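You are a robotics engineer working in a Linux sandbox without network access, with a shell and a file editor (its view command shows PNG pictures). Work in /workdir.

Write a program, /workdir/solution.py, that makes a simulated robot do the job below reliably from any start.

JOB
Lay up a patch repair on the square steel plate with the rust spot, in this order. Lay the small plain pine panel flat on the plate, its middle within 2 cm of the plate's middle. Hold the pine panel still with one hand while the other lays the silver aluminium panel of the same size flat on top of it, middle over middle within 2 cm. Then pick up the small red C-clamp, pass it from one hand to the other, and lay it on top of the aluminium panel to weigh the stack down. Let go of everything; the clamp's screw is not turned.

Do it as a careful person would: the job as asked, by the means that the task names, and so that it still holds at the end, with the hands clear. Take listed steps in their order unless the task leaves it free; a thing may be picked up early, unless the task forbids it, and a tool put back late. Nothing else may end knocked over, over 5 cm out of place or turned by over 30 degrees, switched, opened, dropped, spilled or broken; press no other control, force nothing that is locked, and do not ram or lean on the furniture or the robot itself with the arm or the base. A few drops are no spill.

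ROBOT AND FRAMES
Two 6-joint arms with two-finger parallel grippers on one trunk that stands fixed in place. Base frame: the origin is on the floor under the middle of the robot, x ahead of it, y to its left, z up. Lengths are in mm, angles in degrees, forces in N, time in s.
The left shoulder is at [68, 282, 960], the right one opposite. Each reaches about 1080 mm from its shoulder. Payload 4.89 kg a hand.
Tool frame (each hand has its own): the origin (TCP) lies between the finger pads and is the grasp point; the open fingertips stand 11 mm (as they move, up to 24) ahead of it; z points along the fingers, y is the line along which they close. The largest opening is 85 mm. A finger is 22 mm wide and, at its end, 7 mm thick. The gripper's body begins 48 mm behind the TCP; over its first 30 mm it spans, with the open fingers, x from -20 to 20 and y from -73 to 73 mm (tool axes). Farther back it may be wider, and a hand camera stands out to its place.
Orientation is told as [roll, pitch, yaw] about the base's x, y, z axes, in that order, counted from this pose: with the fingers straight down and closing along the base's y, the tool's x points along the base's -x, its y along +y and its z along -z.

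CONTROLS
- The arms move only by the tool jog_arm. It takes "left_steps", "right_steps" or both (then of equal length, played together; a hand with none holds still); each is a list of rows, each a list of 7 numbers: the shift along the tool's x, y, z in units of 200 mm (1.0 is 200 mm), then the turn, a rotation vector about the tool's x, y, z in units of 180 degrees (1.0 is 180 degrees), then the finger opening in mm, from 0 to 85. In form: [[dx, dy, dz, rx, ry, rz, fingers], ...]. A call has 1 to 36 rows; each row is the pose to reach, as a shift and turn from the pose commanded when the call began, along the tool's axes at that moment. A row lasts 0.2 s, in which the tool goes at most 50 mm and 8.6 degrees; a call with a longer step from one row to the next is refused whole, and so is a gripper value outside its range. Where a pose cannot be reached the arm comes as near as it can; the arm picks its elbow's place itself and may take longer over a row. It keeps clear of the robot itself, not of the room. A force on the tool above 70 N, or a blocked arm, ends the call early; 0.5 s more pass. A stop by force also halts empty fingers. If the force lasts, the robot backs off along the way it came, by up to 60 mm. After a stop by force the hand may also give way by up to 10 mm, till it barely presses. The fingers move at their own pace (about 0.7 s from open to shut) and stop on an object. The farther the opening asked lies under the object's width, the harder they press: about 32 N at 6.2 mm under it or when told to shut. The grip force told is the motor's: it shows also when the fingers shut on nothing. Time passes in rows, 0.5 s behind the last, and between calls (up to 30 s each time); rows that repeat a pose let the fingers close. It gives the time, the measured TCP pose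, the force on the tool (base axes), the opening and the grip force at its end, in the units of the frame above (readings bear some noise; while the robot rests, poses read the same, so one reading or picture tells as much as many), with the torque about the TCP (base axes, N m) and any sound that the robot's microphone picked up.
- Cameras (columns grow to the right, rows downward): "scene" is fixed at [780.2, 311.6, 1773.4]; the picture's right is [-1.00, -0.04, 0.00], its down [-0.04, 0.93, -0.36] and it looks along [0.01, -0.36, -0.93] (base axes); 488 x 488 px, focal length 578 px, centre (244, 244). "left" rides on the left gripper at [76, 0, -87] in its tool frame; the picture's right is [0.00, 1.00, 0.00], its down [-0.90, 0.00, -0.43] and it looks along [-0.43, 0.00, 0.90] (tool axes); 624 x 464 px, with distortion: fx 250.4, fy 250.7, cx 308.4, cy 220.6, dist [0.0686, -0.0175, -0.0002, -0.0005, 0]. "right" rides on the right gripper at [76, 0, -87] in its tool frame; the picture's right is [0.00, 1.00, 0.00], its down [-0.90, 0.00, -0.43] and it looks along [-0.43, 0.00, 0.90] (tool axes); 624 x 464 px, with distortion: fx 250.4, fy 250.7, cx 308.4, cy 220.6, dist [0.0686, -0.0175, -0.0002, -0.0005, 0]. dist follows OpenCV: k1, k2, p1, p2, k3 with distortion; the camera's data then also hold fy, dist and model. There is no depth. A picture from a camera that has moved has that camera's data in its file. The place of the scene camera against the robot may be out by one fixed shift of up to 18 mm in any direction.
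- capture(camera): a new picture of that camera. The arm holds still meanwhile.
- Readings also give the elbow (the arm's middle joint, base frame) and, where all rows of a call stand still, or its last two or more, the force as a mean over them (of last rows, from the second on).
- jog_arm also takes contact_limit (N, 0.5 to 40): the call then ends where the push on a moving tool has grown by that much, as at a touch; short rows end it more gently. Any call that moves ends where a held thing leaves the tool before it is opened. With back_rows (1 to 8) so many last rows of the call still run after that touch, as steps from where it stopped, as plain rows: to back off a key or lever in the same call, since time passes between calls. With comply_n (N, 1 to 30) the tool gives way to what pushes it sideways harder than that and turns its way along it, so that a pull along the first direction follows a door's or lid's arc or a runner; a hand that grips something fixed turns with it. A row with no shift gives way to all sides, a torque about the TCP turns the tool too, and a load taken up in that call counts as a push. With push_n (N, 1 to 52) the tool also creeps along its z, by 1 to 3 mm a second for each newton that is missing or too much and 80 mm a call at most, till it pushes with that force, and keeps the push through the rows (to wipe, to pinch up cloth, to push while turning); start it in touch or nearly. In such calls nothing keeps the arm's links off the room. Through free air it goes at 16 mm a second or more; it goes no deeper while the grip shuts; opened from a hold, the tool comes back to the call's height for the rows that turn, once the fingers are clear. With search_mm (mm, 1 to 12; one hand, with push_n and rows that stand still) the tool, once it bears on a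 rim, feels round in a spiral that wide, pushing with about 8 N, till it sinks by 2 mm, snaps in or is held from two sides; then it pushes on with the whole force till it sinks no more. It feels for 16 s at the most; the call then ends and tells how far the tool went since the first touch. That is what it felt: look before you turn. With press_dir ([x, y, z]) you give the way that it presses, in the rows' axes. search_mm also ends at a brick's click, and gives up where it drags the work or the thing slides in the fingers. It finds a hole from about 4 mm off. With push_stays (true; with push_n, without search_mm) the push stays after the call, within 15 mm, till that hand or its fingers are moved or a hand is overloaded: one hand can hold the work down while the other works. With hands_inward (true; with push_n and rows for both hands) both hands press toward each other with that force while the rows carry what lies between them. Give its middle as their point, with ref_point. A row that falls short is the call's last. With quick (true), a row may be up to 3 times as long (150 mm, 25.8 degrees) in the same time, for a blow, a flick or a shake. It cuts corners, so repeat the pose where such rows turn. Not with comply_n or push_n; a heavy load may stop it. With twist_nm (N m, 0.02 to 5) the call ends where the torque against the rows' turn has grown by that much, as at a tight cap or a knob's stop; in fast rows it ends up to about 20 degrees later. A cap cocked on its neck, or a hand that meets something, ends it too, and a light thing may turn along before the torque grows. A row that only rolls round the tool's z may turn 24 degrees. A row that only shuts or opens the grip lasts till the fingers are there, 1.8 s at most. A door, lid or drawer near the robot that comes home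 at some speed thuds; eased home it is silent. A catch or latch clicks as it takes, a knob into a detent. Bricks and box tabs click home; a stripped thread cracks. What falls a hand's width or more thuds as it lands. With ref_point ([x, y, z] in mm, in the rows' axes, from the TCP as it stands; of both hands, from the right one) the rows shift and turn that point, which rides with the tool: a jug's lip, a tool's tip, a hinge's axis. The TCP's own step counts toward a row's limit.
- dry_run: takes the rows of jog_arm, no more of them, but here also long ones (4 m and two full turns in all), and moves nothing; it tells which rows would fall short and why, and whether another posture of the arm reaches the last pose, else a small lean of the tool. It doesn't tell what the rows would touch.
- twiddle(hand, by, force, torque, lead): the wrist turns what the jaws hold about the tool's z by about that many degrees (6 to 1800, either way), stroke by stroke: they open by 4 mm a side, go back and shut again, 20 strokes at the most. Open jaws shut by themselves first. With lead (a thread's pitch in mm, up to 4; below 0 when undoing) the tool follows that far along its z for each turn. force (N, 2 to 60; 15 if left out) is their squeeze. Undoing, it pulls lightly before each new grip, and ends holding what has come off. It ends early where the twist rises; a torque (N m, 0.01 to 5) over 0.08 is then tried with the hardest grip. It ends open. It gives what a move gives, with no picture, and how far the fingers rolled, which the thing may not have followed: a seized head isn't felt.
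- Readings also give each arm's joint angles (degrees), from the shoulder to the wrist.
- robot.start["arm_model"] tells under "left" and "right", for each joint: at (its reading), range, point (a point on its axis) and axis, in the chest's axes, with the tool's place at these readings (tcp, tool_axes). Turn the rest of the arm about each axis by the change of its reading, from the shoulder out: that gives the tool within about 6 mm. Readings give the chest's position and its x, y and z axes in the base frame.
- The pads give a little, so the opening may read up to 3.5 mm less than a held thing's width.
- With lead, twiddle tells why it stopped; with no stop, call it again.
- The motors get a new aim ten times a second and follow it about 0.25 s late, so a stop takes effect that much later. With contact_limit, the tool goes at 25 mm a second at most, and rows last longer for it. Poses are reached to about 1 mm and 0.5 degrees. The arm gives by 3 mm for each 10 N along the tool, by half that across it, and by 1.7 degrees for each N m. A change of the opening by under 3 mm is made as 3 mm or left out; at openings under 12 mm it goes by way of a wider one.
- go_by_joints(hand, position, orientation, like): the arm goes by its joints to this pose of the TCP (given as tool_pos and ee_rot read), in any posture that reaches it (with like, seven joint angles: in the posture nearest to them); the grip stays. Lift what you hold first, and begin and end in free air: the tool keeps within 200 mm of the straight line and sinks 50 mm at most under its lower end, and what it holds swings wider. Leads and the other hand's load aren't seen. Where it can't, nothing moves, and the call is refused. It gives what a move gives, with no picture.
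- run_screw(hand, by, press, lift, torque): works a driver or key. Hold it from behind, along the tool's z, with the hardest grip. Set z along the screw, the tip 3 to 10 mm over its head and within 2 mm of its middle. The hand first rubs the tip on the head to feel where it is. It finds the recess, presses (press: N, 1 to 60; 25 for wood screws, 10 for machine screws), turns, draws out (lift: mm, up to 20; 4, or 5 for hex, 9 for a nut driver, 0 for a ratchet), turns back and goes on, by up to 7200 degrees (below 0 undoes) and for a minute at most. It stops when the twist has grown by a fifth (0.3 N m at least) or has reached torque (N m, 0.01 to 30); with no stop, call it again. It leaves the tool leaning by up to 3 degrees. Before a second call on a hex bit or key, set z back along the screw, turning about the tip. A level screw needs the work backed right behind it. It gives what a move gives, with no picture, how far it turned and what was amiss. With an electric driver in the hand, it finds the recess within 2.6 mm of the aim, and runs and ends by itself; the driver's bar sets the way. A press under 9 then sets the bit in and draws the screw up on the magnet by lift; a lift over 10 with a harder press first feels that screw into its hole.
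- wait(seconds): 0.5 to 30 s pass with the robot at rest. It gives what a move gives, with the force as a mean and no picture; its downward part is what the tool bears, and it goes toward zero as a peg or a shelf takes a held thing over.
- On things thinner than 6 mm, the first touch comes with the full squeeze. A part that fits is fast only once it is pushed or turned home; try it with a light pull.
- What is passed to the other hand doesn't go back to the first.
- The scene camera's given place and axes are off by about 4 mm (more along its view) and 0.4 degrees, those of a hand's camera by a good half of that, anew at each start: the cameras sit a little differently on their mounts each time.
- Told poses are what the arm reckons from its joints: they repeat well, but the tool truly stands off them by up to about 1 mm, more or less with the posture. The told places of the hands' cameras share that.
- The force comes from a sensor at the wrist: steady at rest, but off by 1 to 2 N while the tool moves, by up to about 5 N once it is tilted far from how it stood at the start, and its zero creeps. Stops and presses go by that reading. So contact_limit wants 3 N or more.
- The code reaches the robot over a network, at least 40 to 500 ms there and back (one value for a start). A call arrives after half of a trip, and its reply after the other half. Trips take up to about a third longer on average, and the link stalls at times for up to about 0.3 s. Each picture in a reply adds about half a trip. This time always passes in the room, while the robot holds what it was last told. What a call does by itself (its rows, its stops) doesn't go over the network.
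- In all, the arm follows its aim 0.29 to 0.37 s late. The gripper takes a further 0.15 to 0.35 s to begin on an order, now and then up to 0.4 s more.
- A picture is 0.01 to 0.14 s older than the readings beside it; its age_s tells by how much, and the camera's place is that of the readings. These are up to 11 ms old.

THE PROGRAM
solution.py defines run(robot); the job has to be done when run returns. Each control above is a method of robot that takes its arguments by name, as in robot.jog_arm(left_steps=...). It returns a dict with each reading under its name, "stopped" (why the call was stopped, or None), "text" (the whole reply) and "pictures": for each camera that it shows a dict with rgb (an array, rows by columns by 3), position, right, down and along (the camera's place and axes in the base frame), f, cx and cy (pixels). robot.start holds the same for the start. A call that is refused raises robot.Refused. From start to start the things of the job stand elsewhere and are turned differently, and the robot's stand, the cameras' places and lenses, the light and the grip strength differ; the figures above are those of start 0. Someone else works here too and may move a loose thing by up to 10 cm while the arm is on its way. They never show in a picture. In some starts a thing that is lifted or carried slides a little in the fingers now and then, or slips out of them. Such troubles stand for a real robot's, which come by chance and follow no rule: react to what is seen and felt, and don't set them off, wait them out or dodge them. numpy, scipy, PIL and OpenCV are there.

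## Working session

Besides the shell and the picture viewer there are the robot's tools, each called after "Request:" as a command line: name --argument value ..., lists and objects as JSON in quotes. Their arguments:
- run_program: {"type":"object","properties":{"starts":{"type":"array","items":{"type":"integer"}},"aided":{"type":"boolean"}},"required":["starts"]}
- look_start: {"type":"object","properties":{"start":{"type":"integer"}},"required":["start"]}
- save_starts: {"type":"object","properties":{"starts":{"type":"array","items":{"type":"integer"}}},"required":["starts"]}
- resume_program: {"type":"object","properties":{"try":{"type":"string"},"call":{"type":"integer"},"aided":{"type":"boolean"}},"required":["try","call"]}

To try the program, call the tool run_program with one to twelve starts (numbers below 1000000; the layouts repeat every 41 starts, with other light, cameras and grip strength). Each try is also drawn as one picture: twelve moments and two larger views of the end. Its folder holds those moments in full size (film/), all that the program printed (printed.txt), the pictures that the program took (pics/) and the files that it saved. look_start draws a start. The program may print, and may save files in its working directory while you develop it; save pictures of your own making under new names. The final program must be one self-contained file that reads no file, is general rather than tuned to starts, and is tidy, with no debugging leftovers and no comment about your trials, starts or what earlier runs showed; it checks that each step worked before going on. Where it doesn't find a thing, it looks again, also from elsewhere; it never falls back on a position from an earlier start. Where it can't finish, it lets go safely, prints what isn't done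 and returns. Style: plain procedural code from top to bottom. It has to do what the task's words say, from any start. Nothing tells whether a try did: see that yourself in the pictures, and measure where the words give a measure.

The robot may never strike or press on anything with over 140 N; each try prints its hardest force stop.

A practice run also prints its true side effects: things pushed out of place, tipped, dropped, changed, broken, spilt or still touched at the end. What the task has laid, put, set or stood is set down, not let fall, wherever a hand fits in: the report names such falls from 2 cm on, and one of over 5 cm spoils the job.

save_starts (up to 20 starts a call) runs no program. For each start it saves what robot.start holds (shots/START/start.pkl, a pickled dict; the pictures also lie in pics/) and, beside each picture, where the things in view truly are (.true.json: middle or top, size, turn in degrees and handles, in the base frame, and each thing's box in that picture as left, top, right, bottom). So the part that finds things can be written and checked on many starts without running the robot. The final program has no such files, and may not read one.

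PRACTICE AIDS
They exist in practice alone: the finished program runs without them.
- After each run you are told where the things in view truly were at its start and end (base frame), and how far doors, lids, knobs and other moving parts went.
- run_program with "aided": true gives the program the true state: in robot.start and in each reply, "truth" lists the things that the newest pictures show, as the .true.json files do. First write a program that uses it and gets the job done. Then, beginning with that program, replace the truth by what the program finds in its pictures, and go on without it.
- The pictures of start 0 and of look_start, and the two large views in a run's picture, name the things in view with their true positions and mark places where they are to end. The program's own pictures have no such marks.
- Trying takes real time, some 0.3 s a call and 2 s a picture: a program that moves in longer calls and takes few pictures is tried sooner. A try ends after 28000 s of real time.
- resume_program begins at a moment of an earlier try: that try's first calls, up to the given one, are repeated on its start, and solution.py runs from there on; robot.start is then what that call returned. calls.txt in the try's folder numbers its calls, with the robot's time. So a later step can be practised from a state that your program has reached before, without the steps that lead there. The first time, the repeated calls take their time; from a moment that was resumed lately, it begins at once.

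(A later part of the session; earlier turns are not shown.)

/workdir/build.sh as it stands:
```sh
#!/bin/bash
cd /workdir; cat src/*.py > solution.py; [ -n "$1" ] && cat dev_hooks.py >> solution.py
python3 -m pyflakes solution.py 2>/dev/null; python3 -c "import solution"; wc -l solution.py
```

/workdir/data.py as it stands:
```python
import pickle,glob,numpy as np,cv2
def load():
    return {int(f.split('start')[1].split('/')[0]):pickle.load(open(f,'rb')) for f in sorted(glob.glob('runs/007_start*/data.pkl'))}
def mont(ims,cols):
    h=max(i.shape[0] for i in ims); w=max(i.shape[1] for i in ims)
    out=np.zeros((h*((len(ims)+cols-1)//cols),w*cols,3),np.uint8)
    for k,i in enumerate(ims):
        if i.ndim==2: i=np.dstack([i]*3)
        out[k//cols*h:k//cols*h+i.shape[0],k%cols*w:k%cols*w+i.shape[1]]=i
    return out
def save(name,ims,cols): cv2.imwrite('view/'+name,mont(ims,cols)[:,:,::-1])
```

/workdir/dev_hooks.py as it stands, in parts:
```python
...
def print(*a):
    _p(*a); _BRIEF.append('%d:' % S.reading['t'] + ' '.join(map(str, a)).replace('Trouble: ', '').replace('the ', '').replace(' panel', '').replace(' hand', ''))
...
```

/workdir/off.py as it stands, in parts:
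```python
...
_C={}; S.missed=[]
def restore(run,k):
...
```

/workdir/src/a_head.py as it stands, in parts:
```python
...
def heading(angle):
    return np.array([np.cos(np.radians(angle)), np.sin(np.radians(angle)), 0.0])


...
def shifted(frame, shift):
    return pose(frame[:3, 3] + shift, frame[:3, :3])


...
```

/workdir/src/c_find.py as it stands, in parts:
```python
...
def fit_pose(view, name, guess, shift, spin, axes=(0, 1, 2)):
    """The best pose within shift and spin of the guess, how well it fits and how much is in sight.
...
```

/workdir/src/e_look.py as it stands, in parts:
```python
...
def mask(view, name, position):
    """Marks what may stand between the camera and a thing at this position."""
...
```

```bash
cd /workdir; cat src/f_job.py
```

```text
# ---------------------------------------------------------------- handling

def back_out(hand):
    move(hand, hover(S.aim[hand], S.held[hand]), 12)


def come_in(hand, tool, slack):
    """Moves in from the hover, feeling its way; backs out if it is stopped more than slack short."""
    move(hand, hover(tool))
    move(hand, tool, 5, contact_limit=6)
    if norm(tool_pose(hand)[:3, 3] - tool[:3, 3]) > slack:
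        back_out(hand)
        S.missed.append((hand, tool))
        raise Failed(f"something was in the {hand} hand's way")


def sighted(view, name, frame):
    """The thing's pose as the view shows it, near where it should be."""
    frame = confirm(view, name, frame, 12, 9)
    if frame is None:
        raise Failed(f"the {name} is not where it was")
    return frame


def let_go(hand, opening):
    S.held[hand] = None
    set_fingers(hand, opening)
    back_out(hand)


def take_hold(hand, name, frame, grip):
    """Grips a thing that lies at about this pose, and gives the pose that it has in the fingers."""
    S.opening[hand] = opening_for(name, grip)
    travel(hand, hover(frame @ grip))
    frame = sighted(snap(hand), name, frame)
    come_in(hand, frame @ grip, 7)
    seen = confirm(snap(hand), name, frame, 6, 3, (0, 1, 2, 2))
    if seen is None:
        back_out(hand)
        raise Failed(f"the {name} moved as the hand came")
    S.bias[hand] = np.clip((seen[:3, 3] - frame[:3, 3]) @ S.aim[hand][:3, :3], -2, 2)
    if abs(set_fingers(hand, width(name, grip) - 10) - width(name, grip)) > 4:
        let_go(hand, opening_for(name, grip))
        raise Failed(f"the {hand} hand didn't get hold of the {name}")
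    return frame


def check_load(hand):
    """Makes sure that the hand still has its load; if not, it is looked for below the hand."""
    name, grip = S.held[hand]
    if abs(finger_gap(hand) - width(name, grip)) > 5 or "left the tool" in str(S.reading["stopped"]):
        frame = carried(hand)
        S.things[name] = settled(name, pose(frame[:3, 3], turn("z", azimuth(frame[:3, 0]))))
        let_go(hand, opening_for(name, grip))
        raise Failed(f"the {name} slipped out of the {hand} hand")


def pick(hand, name, frame, grip):
    park(OTHER[hand])
    frame = take_hold(hand, name, frame, grip)
    S.held[hand] = name, inv(frame) @ tool_pose(hand)
    del S.things[name]
    move(hand, shifted(S.aim[hand], 35 * UP), 10)
    check_load(hand)


def check_seat(hand, view):
    """Measures how the load sits in the fingers now; it can slide and turn between the pads."""
    check_load(hand)
    name, grip = S.held[hand]
    closing = int(np.argmax(abs(grip[:3, 1])))
    bias = S.aim[hand][:3, :3] @ S.bias[hand]
    frame = shifted(carried(hand), bias)
    mask(view, name, frame[:3, 3])
    seen, fit, _ = fit_pose(view, name, frame, 14, 15, (1 - closing, 2, closing))
    fit -= 0.004 * (norm(seen[:3, 3] - frame[:3, 3]) + angle_between(seen, frame))
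    if fit > max(SURE[name] - 0.12, match(view, name, frame[None], 1)[0][0] + 0.08):
        S.held[hand] = name, inv(shifted(seen, -bias)) @ tool_pose(hand)


def lay(hand, goal, support=None):
    """Lays the load down at the goal, which follows the support as the hand's camera shows it.

    The fingers open only when the load has touched down and is seen to be at the goal.
    """
    name, grip = S.held[hand]
    travel(hand, hover(goal @ grip, True))
    view = snap(hand)
    check_seat(hand, view)
    if support:
        seen = sighted(view, support, S.things[support])
        goal = seen @ inv(S.things[support]) @ goal
        S.things[support] = seen
    for early in (3.5, 3.5, 11):
        tool = goal @ S.held[hand][1]
        move(hand, shifted(tool, 22 * UP), 10)
        if move(hand, shifted(tool, 6 * UP), 2.5, contact_limit=6):
            move(hand, shifted(tool, -7 * UP), 1, contact_limit=4)
        touched = S.reading["stopped"]
        check_seat(hand, snap(hand))
        off = carried(hand)[:3, 3] - goal[:3, 3]
        if touched and off[2] < early and norm(off[:2]) < (8 if name == CLAMP else 3):
            S.things[name] = goal
            return let_go(hand, opening_for(name, grip))
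        back_out(hand)
        check_load(hand)
    S.missed.append((hand, tool))
    raise Failed(f"the {name} doesn't come to rest where it should")


def free_place(hand, avoid=()):
    """The best pose on a free part of the bench for the hand's load, clear of these balls."""
    name, grip = S.held[hand]
    now, goals = carried(hand), []
    for x, y, spin in product((800, 850), range(-480, 321, 40), (0, -45, 45, -90, 90)):
        goal = pose([x, y, BENCH + SIZE[name][2] / 2], turn("z", azimuth(now[:3, 0]) + spin))
        body = body_balls(name, goal)
        room = min([S.clutter[tuple(grid_cells(body[:, :3]).T)].min()]
                   + [distance_to(other, at, body[:, :3]).min() for other, at in S.things.items()])
        cost = shortfall(room / 2 - 10, 30) + abs(spin) / 30 + norm(goal[:3, 3] - now[:3, 3]) / 100
        for balls in avoid if cost < np.inf else ():
            cost += shortfall(gap_between(hand_balls(hand, hover(goal @ grip, True)), balls) / 3, 30)
        goals.append((cost, goal))
    cost, goal = plan_goal(hand, name, grip, [entry for entry in goals if entry[0] < np.inf])
    if cost == np.inf:
        raise Failed(f"there is no free place for the {name}")
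    return goal


def put_aside(name):
    """Lays a thing that is in the way, or can't be taken as it has to be, where it has more room."""
    places = (0,) if name == CLAMP else (0, -18, 18, -36, 36)
    grips = [(abs(place) / 9 + abs(tilt) / 30, grip_at(name, direction, tilt, place))
             for direction, tilt, place in product((0, 180), range(-45, 61, 15), places)]
    if name == CLAMP:
        grips += [(cost, grip) for cost, grip, _ in clamp_grips()]
    grips += [(cost + 8, shifted(grip, (SIZE[name][2] - 9) * UP)) for cost, grip in grips]
    frame, hands = S.things[name], [S.taker] if name == CLAMP and S.taker else SIDE
    cost, choice = cheapest((cost + strain(hand, frame @ grip, opening_for(name, grip), S.things, [name]),
                             (hand, grip)) for hand in hands for cost, grip in grips)
    S.put_aside.add(name)
    if cost == np.inf:
        raise Failed(f"the {name} is out of reach")
    hand, grip = choice
    pick(hand, name, frame, grip)
    lay(hand, free_place(hand, [body_balls(name, frame)]))


def empty_hands():
    """Lays whatever is still held on a free part of the bench, else straight down where it is."""
    for hand in SIDE:
        tried = []
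        for _ in range(3):
            with suppress(Failed):
                if S.held[hand]:
                    check_load(hand)
                    park(OTHER[hand])
                    goal = free_place(hand, tried)
                    tried.append(body_balls(S.held[hand][0], goal))
                    lay(hand, goal)
        if S.held[hand]:
            name, grip = S.held[hand]
            move(hand, shifted(S.aim[hand], (BENCH - carried(hand)[2, 3]) * UP), 3, contact_limit=4)
            S.things[name] = carried(hand)
            let_go(hand, opening_for(name, grip))


# ---------------------------------------------------------------- the job

def lay_pine():
    cost, plan = plan_pine()
    if cost == np.inf:
        return put_aside(min((PINE, ALU), key=lambda name: (name in S.put_aside, len(panel_picks(name, S.things)))))
    source, grip, goal = plan
    pick("right", PINE, source, grip)
    lay("right", goal, PLATE)
    S.laid.append(PINE)


def press_on(frame, holder):
    """Presses the left hand's shut fingers on the pine, and gives the pine's pose."""
    S.opening["left"] = 0
    travel("left", hover(frame @ holder))
    frame = sighted(snap("left"), PINE, frame)
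    tool = frame @ holder
    come_in("left", shifted(tool, 5 * UP), 3)
    if move("left", shifted(tool, -8 * UP), 1, contact_limit=4):
        back_out("left")
        raise Failed("the left hand missed the pine panel")
    down = [float(part) for part in -tool[2, :3]]
    jog("left", [S.aim["left"]] * 4, push_n=8, press_dir=down, push_stays=True)
    return frame


def lay_aluminium():
    picks = panel_picks(ALU, S.things)
    cost, plan = cheapest(plan_alu(pine, picks, pressing)
                          for pine in both_ways(S.things[PINE]) for pressing in (False, True))
    if cost == np.inf and ALU not in S.put_aside:
        return put_aside(ALU)
    if cost == np.inf:
        S.laid.clear()
        S.put_aside.clear()
        raise Failed("both hands can't get at the pine panel as it lies")
    pick("right", ALU, plan.source, plan.grip)
    wait = waiting_pose(plan.pine @ plan.alu @ plan.grip, plan.pine @ plan.holder)
    travel("right", wait)
    if plan.pressing:
        pine = press_on(plan.pine, plan.holder)
    else:
        pine = take_hold("left", PINE, plan.pine, plan.holder)
    S.things[PINE] = pine
    try:
        lay("right", pine @ plan.alu)
        S.laid.append(ALU)
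    finally:
        with suppress(Failed):
            travel("right", wait if S.held["right"] else shifted(wait, 40 * UP))
        let_go("left", 0 if plan.pressing else PANEL_OPEN)


def pass_clamp(giver, grip, second, meeting):
    """The giver picks the clamp up and passes it to the other hand."""
    taker = OTHER[giver]
    pick(giver, CLAMP, S.things[CLAMP], grip)
    travel(giver, meeting @ grip)
    check_seat(giver, snap(giver))
    frame = take_hold(taker, CLAMP, carried(giver), second)
    check_load(giver)
    S.held[taker], S.taker = (CLAMP, inv(frame) @ tool_pose(taker)), taker
    let_go(giver, opening_for(CLAMP, grip))
    park(giver)
    check_load(taker)


def lay_clamp():
    """Passes the clamp and lays it; once passed, it stays with the hand that took it."""
    if S.taker:
        cost, grip = cheapest((cost + strain(S.taker, S.things[CLAMP] @ grip, CLAMP_OPEN, S.things, [CLAMP])
                               + plan_goal(S.taker, CLAMP, grip, clamp_goals())[0], grip)
                              for cost, grip, _ in clamp_grips())
        if cost == np.inf:
            return put_aside(CLAMP)
        pick(S.taker, CLAMP, S.things[CLAMP], grip)
    else:
        cost, plan = plan_clamp()
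        if cost == np.inf or cost > 15 and CLAMP not in S.put_aside:
            return put_aside(CLAMP)
        pass_clamp(*plan)
    cost, goal = plan_goal(S.taker, CLAMP, S.held[S.taker][1], clamp_goals())
    if cost == np.inf:
        raise Failed("the clamp can't be laid on the stack with this grip")
    lay(S.taker, goal, ALU)
    S.laid.append(CLAMP)


def covered(name):
    """Whether this is a panel that another thing lies on."""
    if name not in (PINE, ALU) or name not in S.things:
        return False
    offs = [frame[:3, 3] - S.things[name][:3, 3] for frame in S.things.values()]
    return any(off[2] > 5 and norm(off[:2]) < 55 for off in offs)


def take_stock(names):
    """Measures these things anew, and counts as laid only what lies well on the one below.

    The plate comes first, then the rest from the top down; a covered panel is taken as unchanged.
    """
    for name in dict.fromkeys([PLATE, *reversed(S.things), *ORDER]):
        if name in names and not covered(name):
            locate(name)
    for count, (name, below) in enumerate(zip(S.laid, ORDER)):
        frame = S.things[name]
        off = frame[:3, 3] - S.things[below][:3, 3] - (SIZE[name][2] + SIZE[below][2]) / 2 * UP
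        if abs(off[2]) > 2 or norm(off) > (24 if name == CLAMP else 17.5) or frame[2, 2] < 0.995:
            print(f"The {name} doesn't lie well on the {below}.")
            del S.laid[count:]


def next_step():
    """Clears away what has fallen on the work, or else lays the thing that is due."""
    due = ORDER[1 + len(S.laid)]
    for name, frame in reversed(S.things.items()):
        if name not in (PLATE, due, *S.laid) and frame[2, 3] > BENCH + SIZE[name][2] / 2 + 1:
            return put_aside(name)
    {PINE: lay_pine, ALU: lay_aluminium, CLAMP: lay_clamp}[due]()


def first_look():
    """Maps the bench, and notes where the scene camera shows the things of the job."""
    S.points = survey()
    map_clutter()
    for hand in SIDE:
        park(hand)
    scene = snap("scene")
    for name in ORDER:
        for frame in candidates(scene, name)[:1]:
            S.things[name] = frame
    map_clutter()


def run(robot):
    S.robot, S.reading = robot, robot.start
    S.shoulder = {hand: np.add(robot.start["chest position"], robot.start["arm_model"][hand]["point"][0])
                  for hand in SIDE}
    S.aim = {hand: tool_pose(hand) for hand in SIDE}
    S.opening, S.held = dict.fromkeys(SIDE, 85), dict.fromkeys(SIDE)
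    S.mount, S.bias = dict.fromkeys(SIDE, np.zeros(3)), {}
    S.things, S.laid, S.put_aside, S.missed, S.taker = {}, [], set(), [], None
    S.points, S.clutter = None, np.full(GRID_SHAPE, 999.0)

    doubtful, troubles = ORDER, []
    for _ in range(20):
        try:
            if S.points is None:
                first_look()
            empty_hands()
            take_stock(doubtful)
            map_clutter()
            if len(S.laid) == 3:
                print("The stack is laid up.")
                break
            next_step()
            doubtful = ORDER if len(S.laid) == 3 else list(S.things)[-1:]
        except (Failed, robot.Refused) as trouble:
            print(f"Trouble: {trouble}.")
            troubles.append(str(trouble))
            doubtful = ORDER
            if troubles[-4:] == [str(trouble)] * 4:
                break
    empty_hands()
    for hand in SIDE:
        with suppress(Failed):
            park(hand)
    for name in ORDER[1 + len(S.laid):]:
        print(f"Not done: the {name} isn't laid.")
```

```bash
cd /workdir; ./build.sh dev; cat lg.sh
```

```text
1396 solution.py
#!/bin/bash
# lg.sh run from to : compact log
sed -n "${2:-1},${3:-999}p" /workdir/runs/$1/dev.txt | sed -e 's/ tilt 0\/0//g; s/  */ /g; s/\[ /[/g; s/ \]/]/g; s/ sh 1.00//; s/the commanded pose is now the measured one//' | cut -c1-150
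```

Request:
run_program --starts '[3,5,22]' --aided true

```text
start 3: the program ran to its end; ended at 213 s after 106 calls; force stops 0; side effects: none; picture: runs/019_start3/film.png
truly, at the start (base frame, mm): pine cleat middle [780.0, -230.0, 820.0], turned 0.0 degrees; hitch plate middle [882.0, -80.0, 816.0], turned -167.0 degrees; aluminium spacer middle [745.0, -339.0, 820.0], turned 0.0 degrees; C-clamp middle [734.0, 43.0, 818.0], turned -16.0 degrees; screw assortment box middle [955.0, 174.0, 855.0], turned 8.0 degrees; pipe coupling middle [825.0, 380.0, 832.0], turned -107.0 degrees
truly, at the end (base frame, mm): pine cleat middle [882.0, -81.0, 832.0], turned -90.0 degrees; hitch plate middle [882.0, -80.0, 816.0], turned -167.0 degrees; aluminium spacer middle [881.0, -95.0, 852.0], turned 90.0 degrees; C-clamp middle [875.0, -87.0, 870.0], turned -180.0 degrees; screw assortment box middle [955.0, 174.0, 855.0], turned 8.0 degrees
truly, parts that move: soldering station switch turns from 0 (shut) to 50 (open) degrees: -0 at the start, -0 to -0 on the way, -0 at the end
208:The stack is laid up. | cpu 37 pics 34

start 5: the program ran to its end; ended at 232 s after 108 calls; force stops 0; side effects: none; picture: runs/019_start5/film.png
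truly, at the start (base frame, mm): pine cleat middle [873.0, -198.0, 820.0], turned 0.0 degrees; hitch plate middle [1029.0, -84.0, 816.0], turned 94.0 degrees; aluminium spacer middle [743.0, -411.0, 820.0], turned 0.0 degrees; C-clamp middle [801.0, 202.0, 818.0], turned 0.0 degrees; pipe coupling middle [825.0, 330.0, 832.0], turned -107.0 degrees; screw assortment box middle [955.0, 124.0, 855.0], turned 8.0 degrees
truly, at the end (base frame, mm): pine cleat middle [1030.0, -84.0, 832.0], turned 50.0 degrees; hitch plate middle [1029.0, -84.0, 816.0], turned 94.0 degrees; aluminium spacer middle [1044.0, -91.0, 852.0], turned 51.0 degrees; C-clamp middle [1045.0, -83.0, 870.0], turned 139.0 degrees; pipe coupling middle [825.0, 330.0, 832.0], turned -107.0 degrees; shade cloth roll middle [935.0, 580.0, 1023.0], turned 5.0 degrees
truly, parts that move: grinding wheel turns from 0 (shut) to 360 (open) degrees: 0 at the start, 0 to 0 on the way, 0 at the end; soldering station switch turns from 0 (shut) to 50 (open) degrees: -0 at the start, -0 to -0 on the way, -0 at the end; grey stone grinder switch turns from 0 (shut) to 50 (open) degrees: -0 at the start, -0 to -0 on the way, -0 at the end
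227:The stack is laid up. | cpu 40 pics 33

start 22: the program ran to its end; ended at 350 s after 182 calls; force stops 0; side effects: none; picture: runs/019_start22/film.png
truly, at the start (base frame, mm): pine cleat middle [928.0, -247.0, 820.0], turned 0.0 degrees; hitch plate middle [769.0, 0.0, 816.0], turned 171.0 degrees; aluminium spacer middle [812.0, -276.0, 820.0], turned 0.0 degrees; C-clamp middle [962.0, 49.0, 818.0], turned 51.0 degrees
truly, at the end (base frame, mm): pine cleat middle [769.0, 1.0, 832.0], turned 0.0 degrees; hitch plate middle [769.0, 0.0, 816.0], turned 171.0 degrees; aluminium spacer middle [778.0, 1.0, 852.0], turned 179.0 degrees; C-clamp middle [772.0, -5.0, 870.0], turned -91.0 degrees; pipe coupling middle [825.0, 380.0, 832.0], turned -107.0 degrees; screw assortment box middle [955.0, 174.0, 855.0], turned 8.0 degrees
truly, parts that move: soldering station switch turns from 0 (shut) to 50 (open) degrees: -0 at the start, -0 to -0 on the way, -0 at the end
116:pine is not where it was. 168:pine is not where it was. 253:aside clamp 345:The stack is laid up. | cpu 48 pics 57
```

```bash
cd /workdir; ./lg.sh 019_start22
```

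```text
mount [2.4 -1.1 -2.4]
mount [-0.4 0.5 0.1]
 #8 scene candidates steel 1 1.5s err [8.9 1.7 0.] yaw 0.3
 #8 scene candidates pine 2 5.5s err [9.9 -0.8 0.] yaw 0.3
 #8 scene candidates alumi 3 5.9s err [9.2 -1.4 0.] yaw -0.8
 #8 scene candidates clamp 2 6.6s err [9.7 3. 0.] yaw -0.9
 #9 right measure steel q 1.39 moved 9.2 err [-0.2 0.5 0.] yaw -0.0
 #10 left measure clamp q 1.37 moved 10.2 err [-0.3 1.1 0.] yaw -0.6
 #11 right measure alumi q 1.61 moved 9.0 err [0.5 0.7 0.] yaw 0.1
 #12 right measure pine q 1.47 moved 10.0 err [0. 0.6 0.] yaw -0.0
plan_pine cost 0.3 2s
 #13 right fit12 pine fit 0.64 moved 0.4/0.0 err [-0.2 0.3 0.] yaw -0.0 
 in right (az 0 tilt 9 at [925. -247. 834.]) off [-0.1 0.4 -0.1] t 74 call 34
 #14 right fit6 pine fit 0.71 sh 0.91 moved 1.6/0.0 err [0.8 -0. -1.1] yaw -0.0 
 closed right pine 56.0 20.1 [0. -0.1 0.2]
 #15 right SEAT pine fit 0.63 sh 0.81 moved 0.6/0.2 err [1.2 -1. -1.8] yaw -0.1 | before 0.67 err [0.7 -1. -1.4] yaw -0.1
 #15 right fit12 steel fit 0.66 sh 0.68 moved 0.4/0.0 err [-0.6 0.4 0.] yaw -0.0 
 #16 right SEAT pine fit 0.66 sh 0.80 moved 0.1/0.2 err [1.1 -0.9 -1.2] yaw -0.0 | before 0.68 err [1. -0.9 -1.2] yaw -0.0
 release right (az 1 tilt 10 at [766. 1. 846.]) [0.6 0. -0.1] [0.7 -0.9 0.8] other [0. 0.3 0.1] call 43
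 #17 right measure pine q 1.42 moved 1.2 err [-0.1 0.5 0.] yaw 0.2
 #18 right fit12 alumi fit 0.69 moved 0.5/0.0 err [0.2 0.3 0.] yaw 0.1 
 in right (az 0 tilt 0 at [812. -276. 832.]) off [-0.4 0.1 -0.4] t 103 call 51
 #19 right fit6 alumi fit 0.71 sh 0.90 moved 1.3/0.0 err [0.9 0.1 -1.1] yaw 0.1 
 closed right alumi 56.0 21.8 [1.6 -0.9 0.5]
 #20 left fit12 pine fit 0.44 moved 3.9/1.1 err [-4. -0.3 0.] yaw -0.9 
Trouble: the pine panel is not where it was.
 #21 right SEAT alumi fit 0.52 sh 0.81 moved 0.8/0.6 err [-0.6 -0.2 -2.] yaw 0.2 | before 0.51 err [-1.1 0.3 -1.7] yaw 0.2
 #22 right SEAT alumi fit 0.52 sh 0.81 moved 1.7/1.1 err [0.6 0.3 -0.5] yaw 0.3 tilt 0/1 | before 0.53 err [-0.5 1.4 -1.2] yaw 0.3
 release right (az 135 tilt 0 at [850. -200. 832.]) [-0.2 -0.2 -0.1] [0. -0.4 -2.1] other [0. -0.1 0.] call 65
 #23 right measure steel q 1.35 moved 1.3 err [0.7 0.7 0.] yaw -0.0
 #24 right measure alumi q 1.50 moved 0.0 err [0. 1. 0.] yaw 0.1
 #25 right measure pine q 1.41 moved 0.1 err [-0. 0.4 0.] yaw 0.0
 #26 right measure clamp q 1.44 moved 0.8 err [0.5 1.1 0.] yaw 0.3
 #27 right fit12 alumi fit 0.66 moved 1.7/0.0 err [-0.4 -0.7 0.] yaw 0.1 
 in right (az 135 tilt 0 at [849. -202. 832.]) off [-0.5 -0.6 -0.1] t 159 call 80
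 #28 right fit6 alumi fit 0.71 sh 0.93 moved 1.7/0.2 err [-0.8 0. -1.5] yaw -0.1 
 closed right alumi 56.0 21.2 [-1.3 -0.1 0.6]
 #29 left fit12 pine fit 0.44 moved 4.0/1.7 err [-4.1 0.3 0.] yaw -1.7 
Trouble: the pine panel is not where it was.
 #30 right SEAT alumi fit 0.41 sh 0.82 moved 3.4/1.3 err [-1.3 2.7 -4.5] yaw -0.1 tilt 0/1 | before 0.44 err [0.4 1. -2.1] yaw -0.1
 #31 right SEAT alumi fit 0.36 sh 0.83 moved 4.6/2.1 err [-1.6 3. -5.1] yaw -0.1 tilt 0/2 | before 0.38 err [0.3 1. -1.5] yaw -0.1
 release right (az 134 tilt 0 at [849. -201. 832.]) [-0.3 -0.7 -0.] [0.4 -0.2 -1.4] other [0.3 0.5 0.3] call 93
 #32 right measure steel q 1.34 moved 0.2 err [0.6 0.5 0.] yaw -0.0
 #33 right measure alumi q 1.51 moved 1.0 err [0.1 0.7 0.] yaw -0.2
 #34 right measure pine q 1.40 moved 0.3 err [0.2 0.2 0.] yaw 0.0
 #35 right measure clamp q 1.45 moved 0.0 err [0.5 1.1 0.] yaw 0.7
 #36 right fit12 alumi fit 0.66 moved 1.9/0.0 err [-0.7 -1. 0.] yaw -0.2 
 in right (az 134 tilt 0 at [848. -202. 832.]) off [1. -0.5 -0.4] t 211 call 108
 #37 right fit6 alumi fit 0.70 sh 0.89 moved 1.6/0.0 err [-0.9 -0.4 -1.5] yaw -0.2 
 closed right alumi 56.0 21.3 [-0.5 -0.6 0.3]
 #38 left fit12 pine fit 0.45 moved 3.9/0.6 err [-3.7 -0.1 0.] yaw -0.6 
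 in left (az 0 tilt 45 at [711. 1. 846.]) off [0.1 -0.2 0.3] t 225 call 116
 #39 left fit6 pine fit 0.50 moved 6.1/0.4 err [1.9 0.2 -2.4] yaw -0.2 
 closed left pine 56.0 20.7 [1.1 0.2 1.3]
 #40 right SEAT alumi fit 0.44 sh 0.81 moved 1.8/1.1 err [0.7 0.1 0.1] yaw -0.3 tilt 0/1 | before 0.45 err [-0. 0.1 -1.5] yaw -0.3
 #41 right SEAT alumi fit 0.44 sh 0.81 moved 2.8/1.9 err [1.6 -0. 1.1] yaw 0.2 tilt 0/2 | before 0.43 err [0.1 -0. -1.3] yaw 0.2
 release right (az 179 tilt 0 at [780. 1. 864.]) [0.4 -0.1 0.2] [0.6 -0.7 -2.4] other [0.7 -0.3 1.7] call 124
 #42 right measure alumi q 1.41 moved 1.0 err [-0.4 0.4 0.] yaw 0.4
plan_clamp cost inf 0s
aside clamp
 #43 right fit12 clamp fit 0.56 moved 1.9/0.0 err [1.5 -0.6 0.] yaw 0.7 
 in right (az 51 tilt -29 at [944. 44. 832.]) off [0.5 0.3 0.3] t 264 call 136
 #44 right fit6 clamp fit 0.69 moved 0.3/0.0 err [1.4 -0.8 0.] yaw 0.7 
 closed right clamp 69.9 20.9 [-0.2 -0.2 -0.2]
 #45 right SEAT clamp fit 0.56 sh 0.81 moved 0.5/0.0 err [-0.3 0.1 0.8] yaw 0.7 | before 0.64 err [-0.5 -0.1 0.4] yaw 0.7
 #46 right SEAT clamp fit 0.59 sh 0.81 moved 0.7/0.0 err [0.1 -0.1 0.6] yaw 0.6 | before 0.66 err [-0.1 -0.4 -0.] yaw 0.6
 release right (az 52 tilt -30 at [831. -204. 832.]) [-0. -0.1 0.] [0.5 -0.4 0.2] other [-0.2 0.6 0.1] call 145
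 #47 right measure clamp q 1.49 moved 0.4 err [0.4 0.1 0.] yaw 0.3
plan_clamp cost 1.9 0s
 #48 left fit12 clamp fit 0.64 moved 3.0/0.4 err [-1.7 2.4 0.] yaw 0.7 
 in left (az -38 tilt 29 at [806. -174. 837.]) off [-1.9 -0. -0.8] t 302 call 154
 #49 left fit6 clamp fit 0.64 moved 3.4/0.6 err [0.8 1.1 -2.] yaw 1.3 
 closed left clamp 40.9 22.3 [-0.1 -0.7 1.2]
 #50 left SEAT clamp fit 0.56 sh 0.89 moved 1.6/1.9 err [1.4 0.7 -2.1] yaw -0.5 tilt 1/1 | before 0.49 err [1.5 0.4 -0.5] yaw -0.5 tilt 1/1
 #51 right fit12 clamp fit 0.63 sh 0.93 moved 3.9/0.2 err [-0. -1.1 0.6] yaw -0.7 tilt 1/1 
 in right (az 90 tilt 29 at [793. -252. 881.]) off [-0.2 -0.6 -1.] t 317 call 163
 #52 right fit6 clamp fit 0.60 moved 8.3/0.0 err [-1.1 6.1 -3.3] yaw -0.7 tilt 1/1 
 closed right clamp 40.9 22.0 [1.5 0. -0.7]
 #53 right SEAT clamp fit 0.44 sh 0.92 moved 13.5/3.2 err [12.2 1.2 -8.1] yaw -0.4 tilt 0/3 | before 0.34 err [1.4 1.4 -0.2] yaw -0.4
 #53 right fit12 alumi fit 0.56 sh 0.49 moved 0.2/0.2 err [-0.6 0.3 0.] yaw 0.2 
 #54 right SEAT clamp fit 0.39 sh 0.89 moved 4.9/0.4 err [-2.7 0.9 -3.2] yaw 0.1 tilt 0/1 | before 0.31 err [1.1 0.9 -0.2] yaw 0.1
 release right (az 0 tilt 29 at [762. 2. 889.]) [-0. -0.5 0.6] [1.5 -0.3 0.3] other [0.1 0.1 -0.1] call 174
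 #55 right measure steel q 1.32 moved 0.0 err [0.6 0.5 0.] yaw 0.1
 #56 right measure clamp q 1.46 moved 2.3 err [0.3 -0.9 0.] yaw -0.1
The stack is laid up.
```

View /workdir/runs/019_start5/film.png

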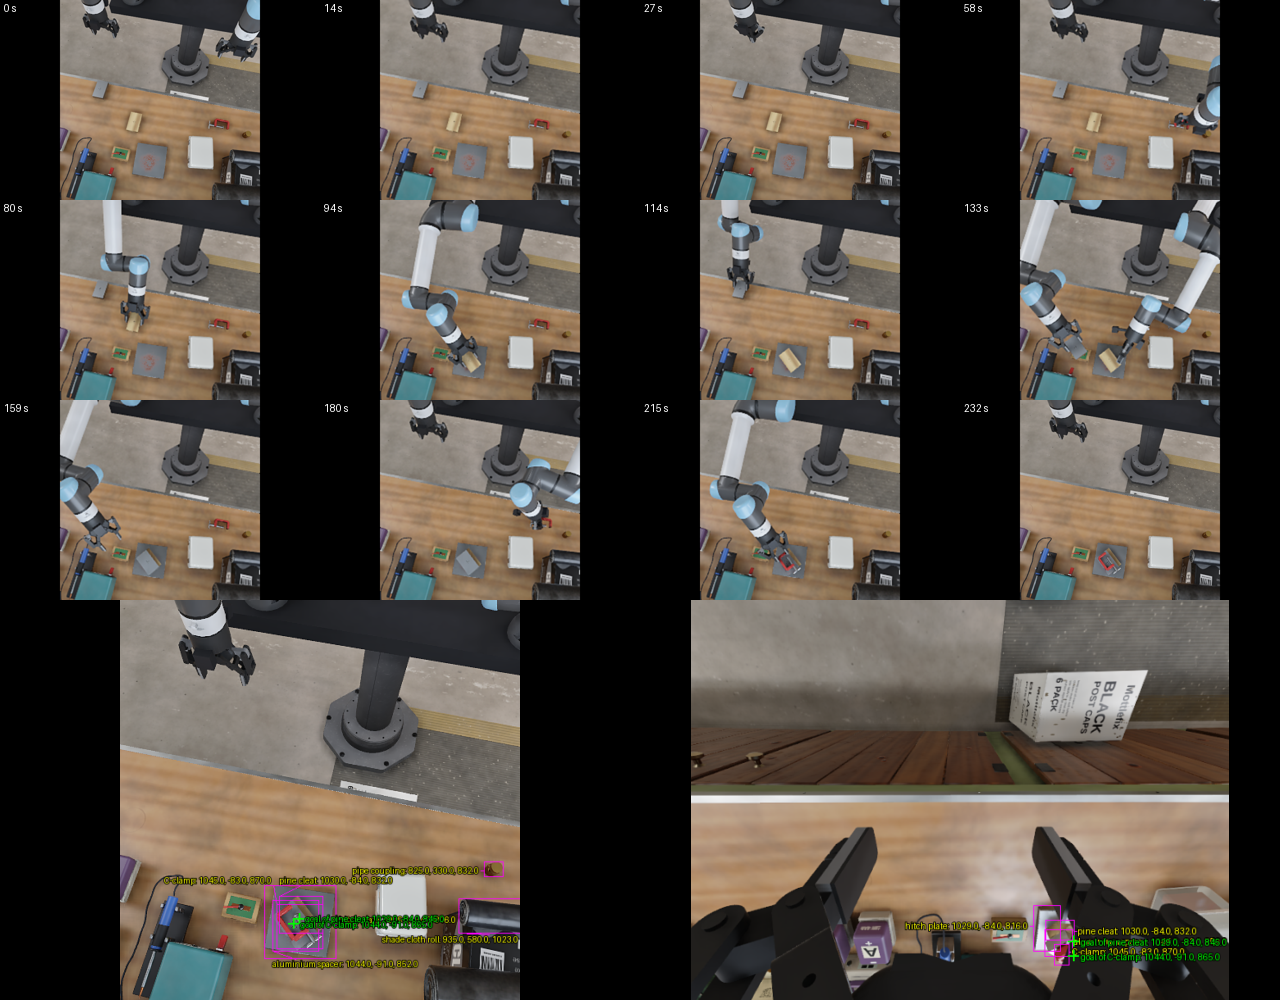

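```bash
cd /workdir; cat showfit.py off.py; python3 showfit.py 019_start22:20,39,52,53
```

```text
from off import *
def draw(run,k,names=None):
    e,v=restore(run,k); im=v.rgb.copy()
    for c in e['calls'][-1:]:
        mask(v,c[0],c[1][:3,3]); im[v.clear<.5]=im[v.clear<.5]//2+np.array([0,0,60],np.uint8)
    for c in e['calls']:
        mask(v,c[0],c[1][:3,3]); F=fit_pose(v,*c)[0]
        for T,col in ((c[1],(255,255,0)),(F,(0,255,0))):
            for p in project(v,apply(T,outline(c[0],True)[:,0])): cv2.circle(im,[int(round(float(x))) for x in p],1,col,-1)
    cv2.putText(im,f'{run} #{k}',(5,15),0,.5,(255,255,255)); return im
if __name__=='__main__':
    ims=[draw(a.split(':')[0],int(k)) for a in sys.argv[1:] for k in a.split(':')[1].split(',')]
    save('a.png',ims,min(len(ims),3 if len(ims)>4 else 2))
import glob,pickle,sys,time
exec(''.join(open(f).read() for f in sorted(glob.glob('/workdir/src/*.py'))))
np.set_printoptions(precision=1,suppress=True,linewidth=170)
S.shoulder={h:np.array([60,-420*SIDE[h],960.]) for h in SIDE}
def desc(T): return '(az %d tilt %d at %s)' % (azimuth(T[:3, 2]) if T[2, 2] > -.999 else azimuth(-T[:3, 0]), np.degrees(np.arccos(-T[2, 2].clip(-1, 1))) * (-1 if T[2, 0] > .01 else 1), T[:3, 3].round())
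_C={}; S.missed=[]
def restore(run,k):
    if run not in _C:
        _C.clear(); d=pickle.load(open(glob.glob(f'/workdir/runs/{run}/log.pkl')[0] if not run.startswith('/') else run,'rb'))
        taken=np.zeros(GRID_SHAPE,bool); taken[tuple(d['clutter'].T)]=True
        _C[run]=d['log'],distance_transform_edt(~taken,5).astype(np.float32)
    log,S.clutter=_C[run]; e=log[k]
    S.things,S.held,S.mount,S.laid,S.aim=dict(e['things']),dict(e['held']),e['mount'],list(e['laid']),dict(e['tools'])
    S.reading={}; S.opening=dict(e['gaps'])
    for h in SIDE:
        T=e['tools'][h]; S.reading.update({h+'_tool_pos':T[:3,3],h+'_ee_rot':Rotation.from_matrix(T[:3,:3]@np.diag([-1.,1,-1])).as_euler('xyz',degrees=True),h+'_finger_gap':e['gaps'][h]})
    c=e['cam']; return e,view_of(e['pic'],np.zeros(3) if c=='scene' else e['tools'][c][:3,:3]@S.mount[c])
def clutter_image():
    H=(S.clutter==0).sum(axis=2)*5
    im=cv2.applyColorMap(np.clip(H*1.6,0,255).astype(np.uint8),cv2.COLORMAP_TURBO)[:,:,::-1].copy(); im[H==0]=0
    im=cv2.resize(im,None,fx=3,fy=3,interpolation=cv2.INTER_NEAREST)
    for n,F in S.things.items():
        q=apply(F,np.array([(1,1,0),(1,-1,0),(-1,-1,0),(-1,1,0)])*SIZE[n]/2)
        cv2.polylines(im,[((q[:,1::-1]-GRID_CORNER[1::-1]+2.5)*.6).astype(int)],True,(255,255,255))
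    return im
from data import save
```

View /workdir/view/a.png

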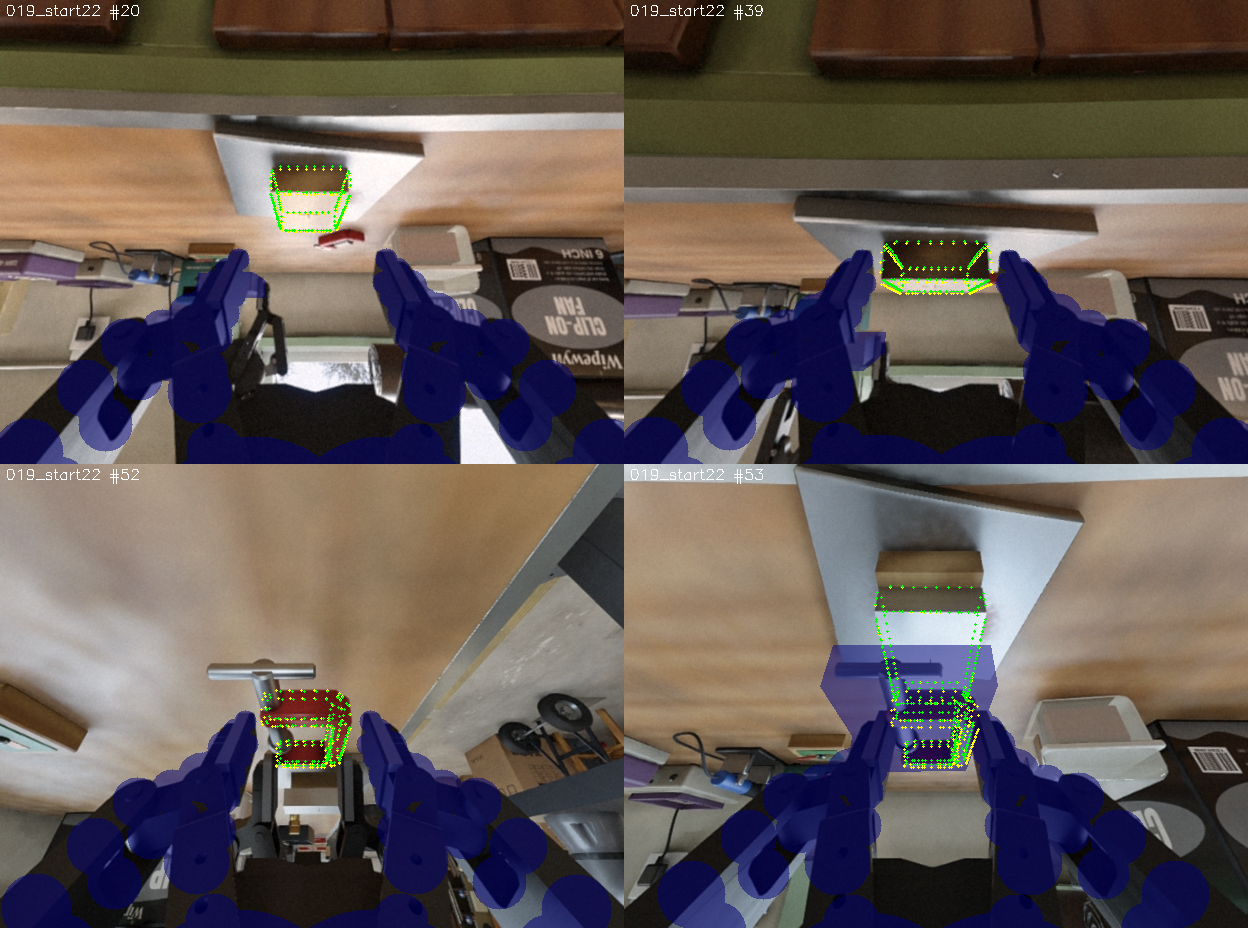

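```bash
cd /workdir; cat t_refit.py; ls runs | tail -32 | tr '\n' ' '; du -sh runs; df -h /workdir | tail -1
```

```text
from off import *
import collections
R=collections.defaultdict(list); rng=np.random.default_rng(0)
for run in sys.argv[1:]:
  for path in sorted(glob.glob(f'/workdir/runs/{run}*/log.pkl')):
    restore(path,0)
    for k in range(len(_C[path][0]) if False else len(__import__('off')._C[path][0])):
        e,v=restore(path,k)
        for n,g,sh,sp,ax in e['calls']:
            t=e['truth'].get(n)
            if t is None or (len(sys.argv)>0 and n!=CLAMP): continue
            p={PLATE:90,CLAMP:360}.get(n,180)
            mask(v,n,g[:3,3]); t0=time.time(); F,fit,share=fit_pose(v,n,g,sh,sp,ax); dt=time.time()-t0
            er=F[:3,3]-t['centre']; ey=(azimuth(F[:3,0])-t['yaw']+p/2)%p-p/2
            if norm(g[:3,3]-t['centre'])>sh+4: tag='MOVED'
            else: tag='SEAT' if sh==14 else 'fit%d'%sh
            a=rng.uniform(0,360); bad=fit_pose(v,n,shifted(g,heading(a)*(sh+rng.uniform(8,50))),sh,sp,ax)
            cov=n in e['laid'][:-1] or (n==ALU and e['held']['right'] is None and 0)
            R[tag,n[:5]+('*' if cov else '')].append((fit,share,bad[1]*(norm(bad[0][:3,3]-F[:3,3])>6)*(bad[2]>.2),norm(er[:2]),abs(er[2]),abs(ey),abs(np.degrees(np.arccos(min(1,F[2,2])))-t['tilt']),dt))
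            if tag!='MOVED' and (norm(er)>5.5 or fit<.44): print(path.split('/')[3],k,tag,n[:5],'fit %.2f sh %.2f'%(fit,share),er,round(ey,1))
np.set_printoptions(precision=2)
for k,a in sorted(R.items()):
    a=np.array(a); print(k,len(a),'fit',np.percentile(a[:,0],[0,50]),'share',a[:,1].min().round(2),'bad',np.percentile(a[:,2],[90,100]),'err mean',a[:,3:7].mean(0),'max',a[:,3:7].max(0))
007_start40 007_start5 007_start50 008_start1 009_start1 009_start5 010_start1 010_start5 011_start5 012_start5 013_start5 014_start1 014_start3 014_start5 015_start0 015_start22 015_start26 015_start3 015_start34 015_start5 015_start52 015_start56 016_start0 016_start1 016_start3 016_start5 017_start1 017_start3 018_start3 019_start22 019_start3 019_start5 1.4G	runs
/dev/vda        252G  3.1G   79G   4% /
```

```bash
cd /workdir; cat > t_conf.py <<'E'
from off import *
import collections, off
R=collections.defaultdict(list); rng=np.random.default_rng(0)
for run in sys.argv[1:]:
  for path in sorted(glob.glob(f'/workdir/runs/{run}*/log.pkl')):
    restore(path,0)
    for k in range(len(off._C[path][0])):
        e,v=restore(path,k)
        for n,g,sh,sp,ax in e['calls']:
            t=e['truth'].get(n)
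            if t is None or sh not in (6,12): continue
            mask(v,n,g[:3,3]); F,fit,share=fit_pose(v,n,g,sh,sp,ax)
            if norm(g[:3,3]-t['centre'])>sh+4: print('MOVED',path.split('/')[3],k,n[:5],sh,'fit %.2f sh %.2f'%(fit,share),(g[:3,3]-t['centre']).round()); continue
            nf=lambda f,s: f/(1.1*s/(s+.1)+1e-6)
            bads=[]
            for _ in range(3):
                g2=shifted(g,heading(rng.uniform(0,360))*(sh+rng.uniform(8,70))); mask(v,n,g2[:3,3]); b=fit_pose(v,n,g2,sh,sp,ax)
                bads.append(nf(*b[1:])*(norm(b[0][:3,3]-F[:3,3])>6)*(b[2]>.25))
            R[sh,n[:5]].append((nf(fit,share),share,max(bads),norm((F[:3,3]-t['centre'])[:2])))
            if nf(fit,share)<.48 or max(bads)>.42: print(path.split('/')[3],k,sh,n[:5],'fit %.2f sh %.2f bad %.2f'%(nf(fit,share),share,max(bads)),F[:3,3]-t['centre'])
np.set_printoptions(precision=2)
for k,a in sorted(R.items()):
    a=np.array(a); print(k,len(a),'fit',np.percentile(a[:,0],[0,10,50]),'share',a[:,1].min().round(2),'bad',np.percentile(a[:,2],[50,90,100]),'err',a[:,3].mean().round(1),a[:,3].max().round(1))
E
time python3 t_conf.py 014 017 019
```

```text
014_start1 26 6 pine  fit 0.53 sh 1.00 bad 0.44 [ 0.4 -2.4 -0.1]
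014_start3 20 6 pine  fit 0.52 sh 1.00 bad 0.43 [ 1.2 -0.5 -0.6]
MOVED 014_start3 63 alumi 12 fit 0.69 sh 1.00 [ 54. 159.  -6.]
MOVED 014_start3 64 alumi 6 fit 0.73 sh 0.94 [ 54. 159.  -6.]
MOVED 014_start3 65 pine  12 fit 0.22 sh 1.00 [ 38. 204. -66.]
014_start5 14 6 pine  fit 0.66 sh 0.74 bad 0.46 [ 2.2 -0.1 -1.4]
014_start5 15 12 steel fit 0.68 sh 0.68 bad 0.48 [ 0.8 -0.8  0. ]
014_start5 18 6 alumi fit 0.59 sh 0.83 bad 0.47 [ 3.7  0.1 -1.8]
014_start5 23 6 clamp fit 0.45 sh 1.00 bad 0.12 [ 1.2  2.6 -0.1]
014_start5 25 12 clamp fit 0.58 sh 0.87 bad 0.49 [-0.6  1.4 -1.5]
014_start5 26 6 clamp fit 0.61 sh 0.89 bad 0.47 [-1.5  2.9 -2.4]
MOVED 014_start5 39 pine  12 fit 0.34 sh 1.00 [  24. -357.   36.]
MOVED 014_start5 54 pine  12 fit 0.36 sh 1.00 [ -20. -134.    6.]
MOVED 014_start5 55 pine  6 fit 0.45 sh 0.89 [ -10. -135.   -4.]
017_start1 29 6 clamp fit 0.64 sh 0.82 bad 0.42 [-0.1  0.4 -0.8]
019_start22 20 12 pine  fit 0.44 sh 1.00 bad 0.30 [-4.  -0.3  0. ]
019_start22 29 12 pine  fit 0.44 sh 1.00 bad 0.36 [-4.1  0.3  0. ]
019_start22 38 12 pine  fit 0.45 sh 1.00 bad 0.31 [-3.7 -0.1  0. ]
019_start3 26 6 clamp fit 0.45 sh 1.00 bad 0.37 [-0.5  0.3 -0.5]
019_start3 29 6 clamp fit 0.60 sh 0.86 bad 0.53 [-2.1  3.9 -2.5]
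019_start5 19 6 alumi fit 0.59 sh 0.87 bad 0.48 [ 3.4 -0.  -1.8]
019_start5 25 6 clamp fit 0.46 sh 1.00 bad 0.20 [ 2.3  2.7 -0.6]
(6, 'alumi') 14 fit [0.59 0.62 0.73] share 0.83 bad [0.34 0.45 0.48] err 1.5 3.7
(6, 'clamp') 13 fit [0.45 0.45 0.6 ] share 0.79 bad [0.29 0.46 0.53] err 2.6 6.2
(6, 'pine ') 16 fit [0.5  0.52 0.66] share 0.33 bad [0.33 0.43 0.46] err 1.7 3.2
(12, 'alumi') 20 fit [0.56 0.57 0.66] share 0.49 bad [0.31 0.36 0.38] err 0.7 1.7
(12, 'clamp') 13 fit [0.5  0.51 0.59] share 0.84 bad [0.2  0.39 0.49] err 1.9 3.5
(12, 'pine ') 20 fit [0.44 0.45 0.63] share 0.31 bad [0.32 0.36 0.38] err 1.7 4.1
(12, 'steel') 9 fit [0.6  0.63 0.68] share 0.46 bad [0.38 0.43 0.48] err 1.4 2.2
real	0m55.807s
user	0m54.384s
sys	0m1.602s
```

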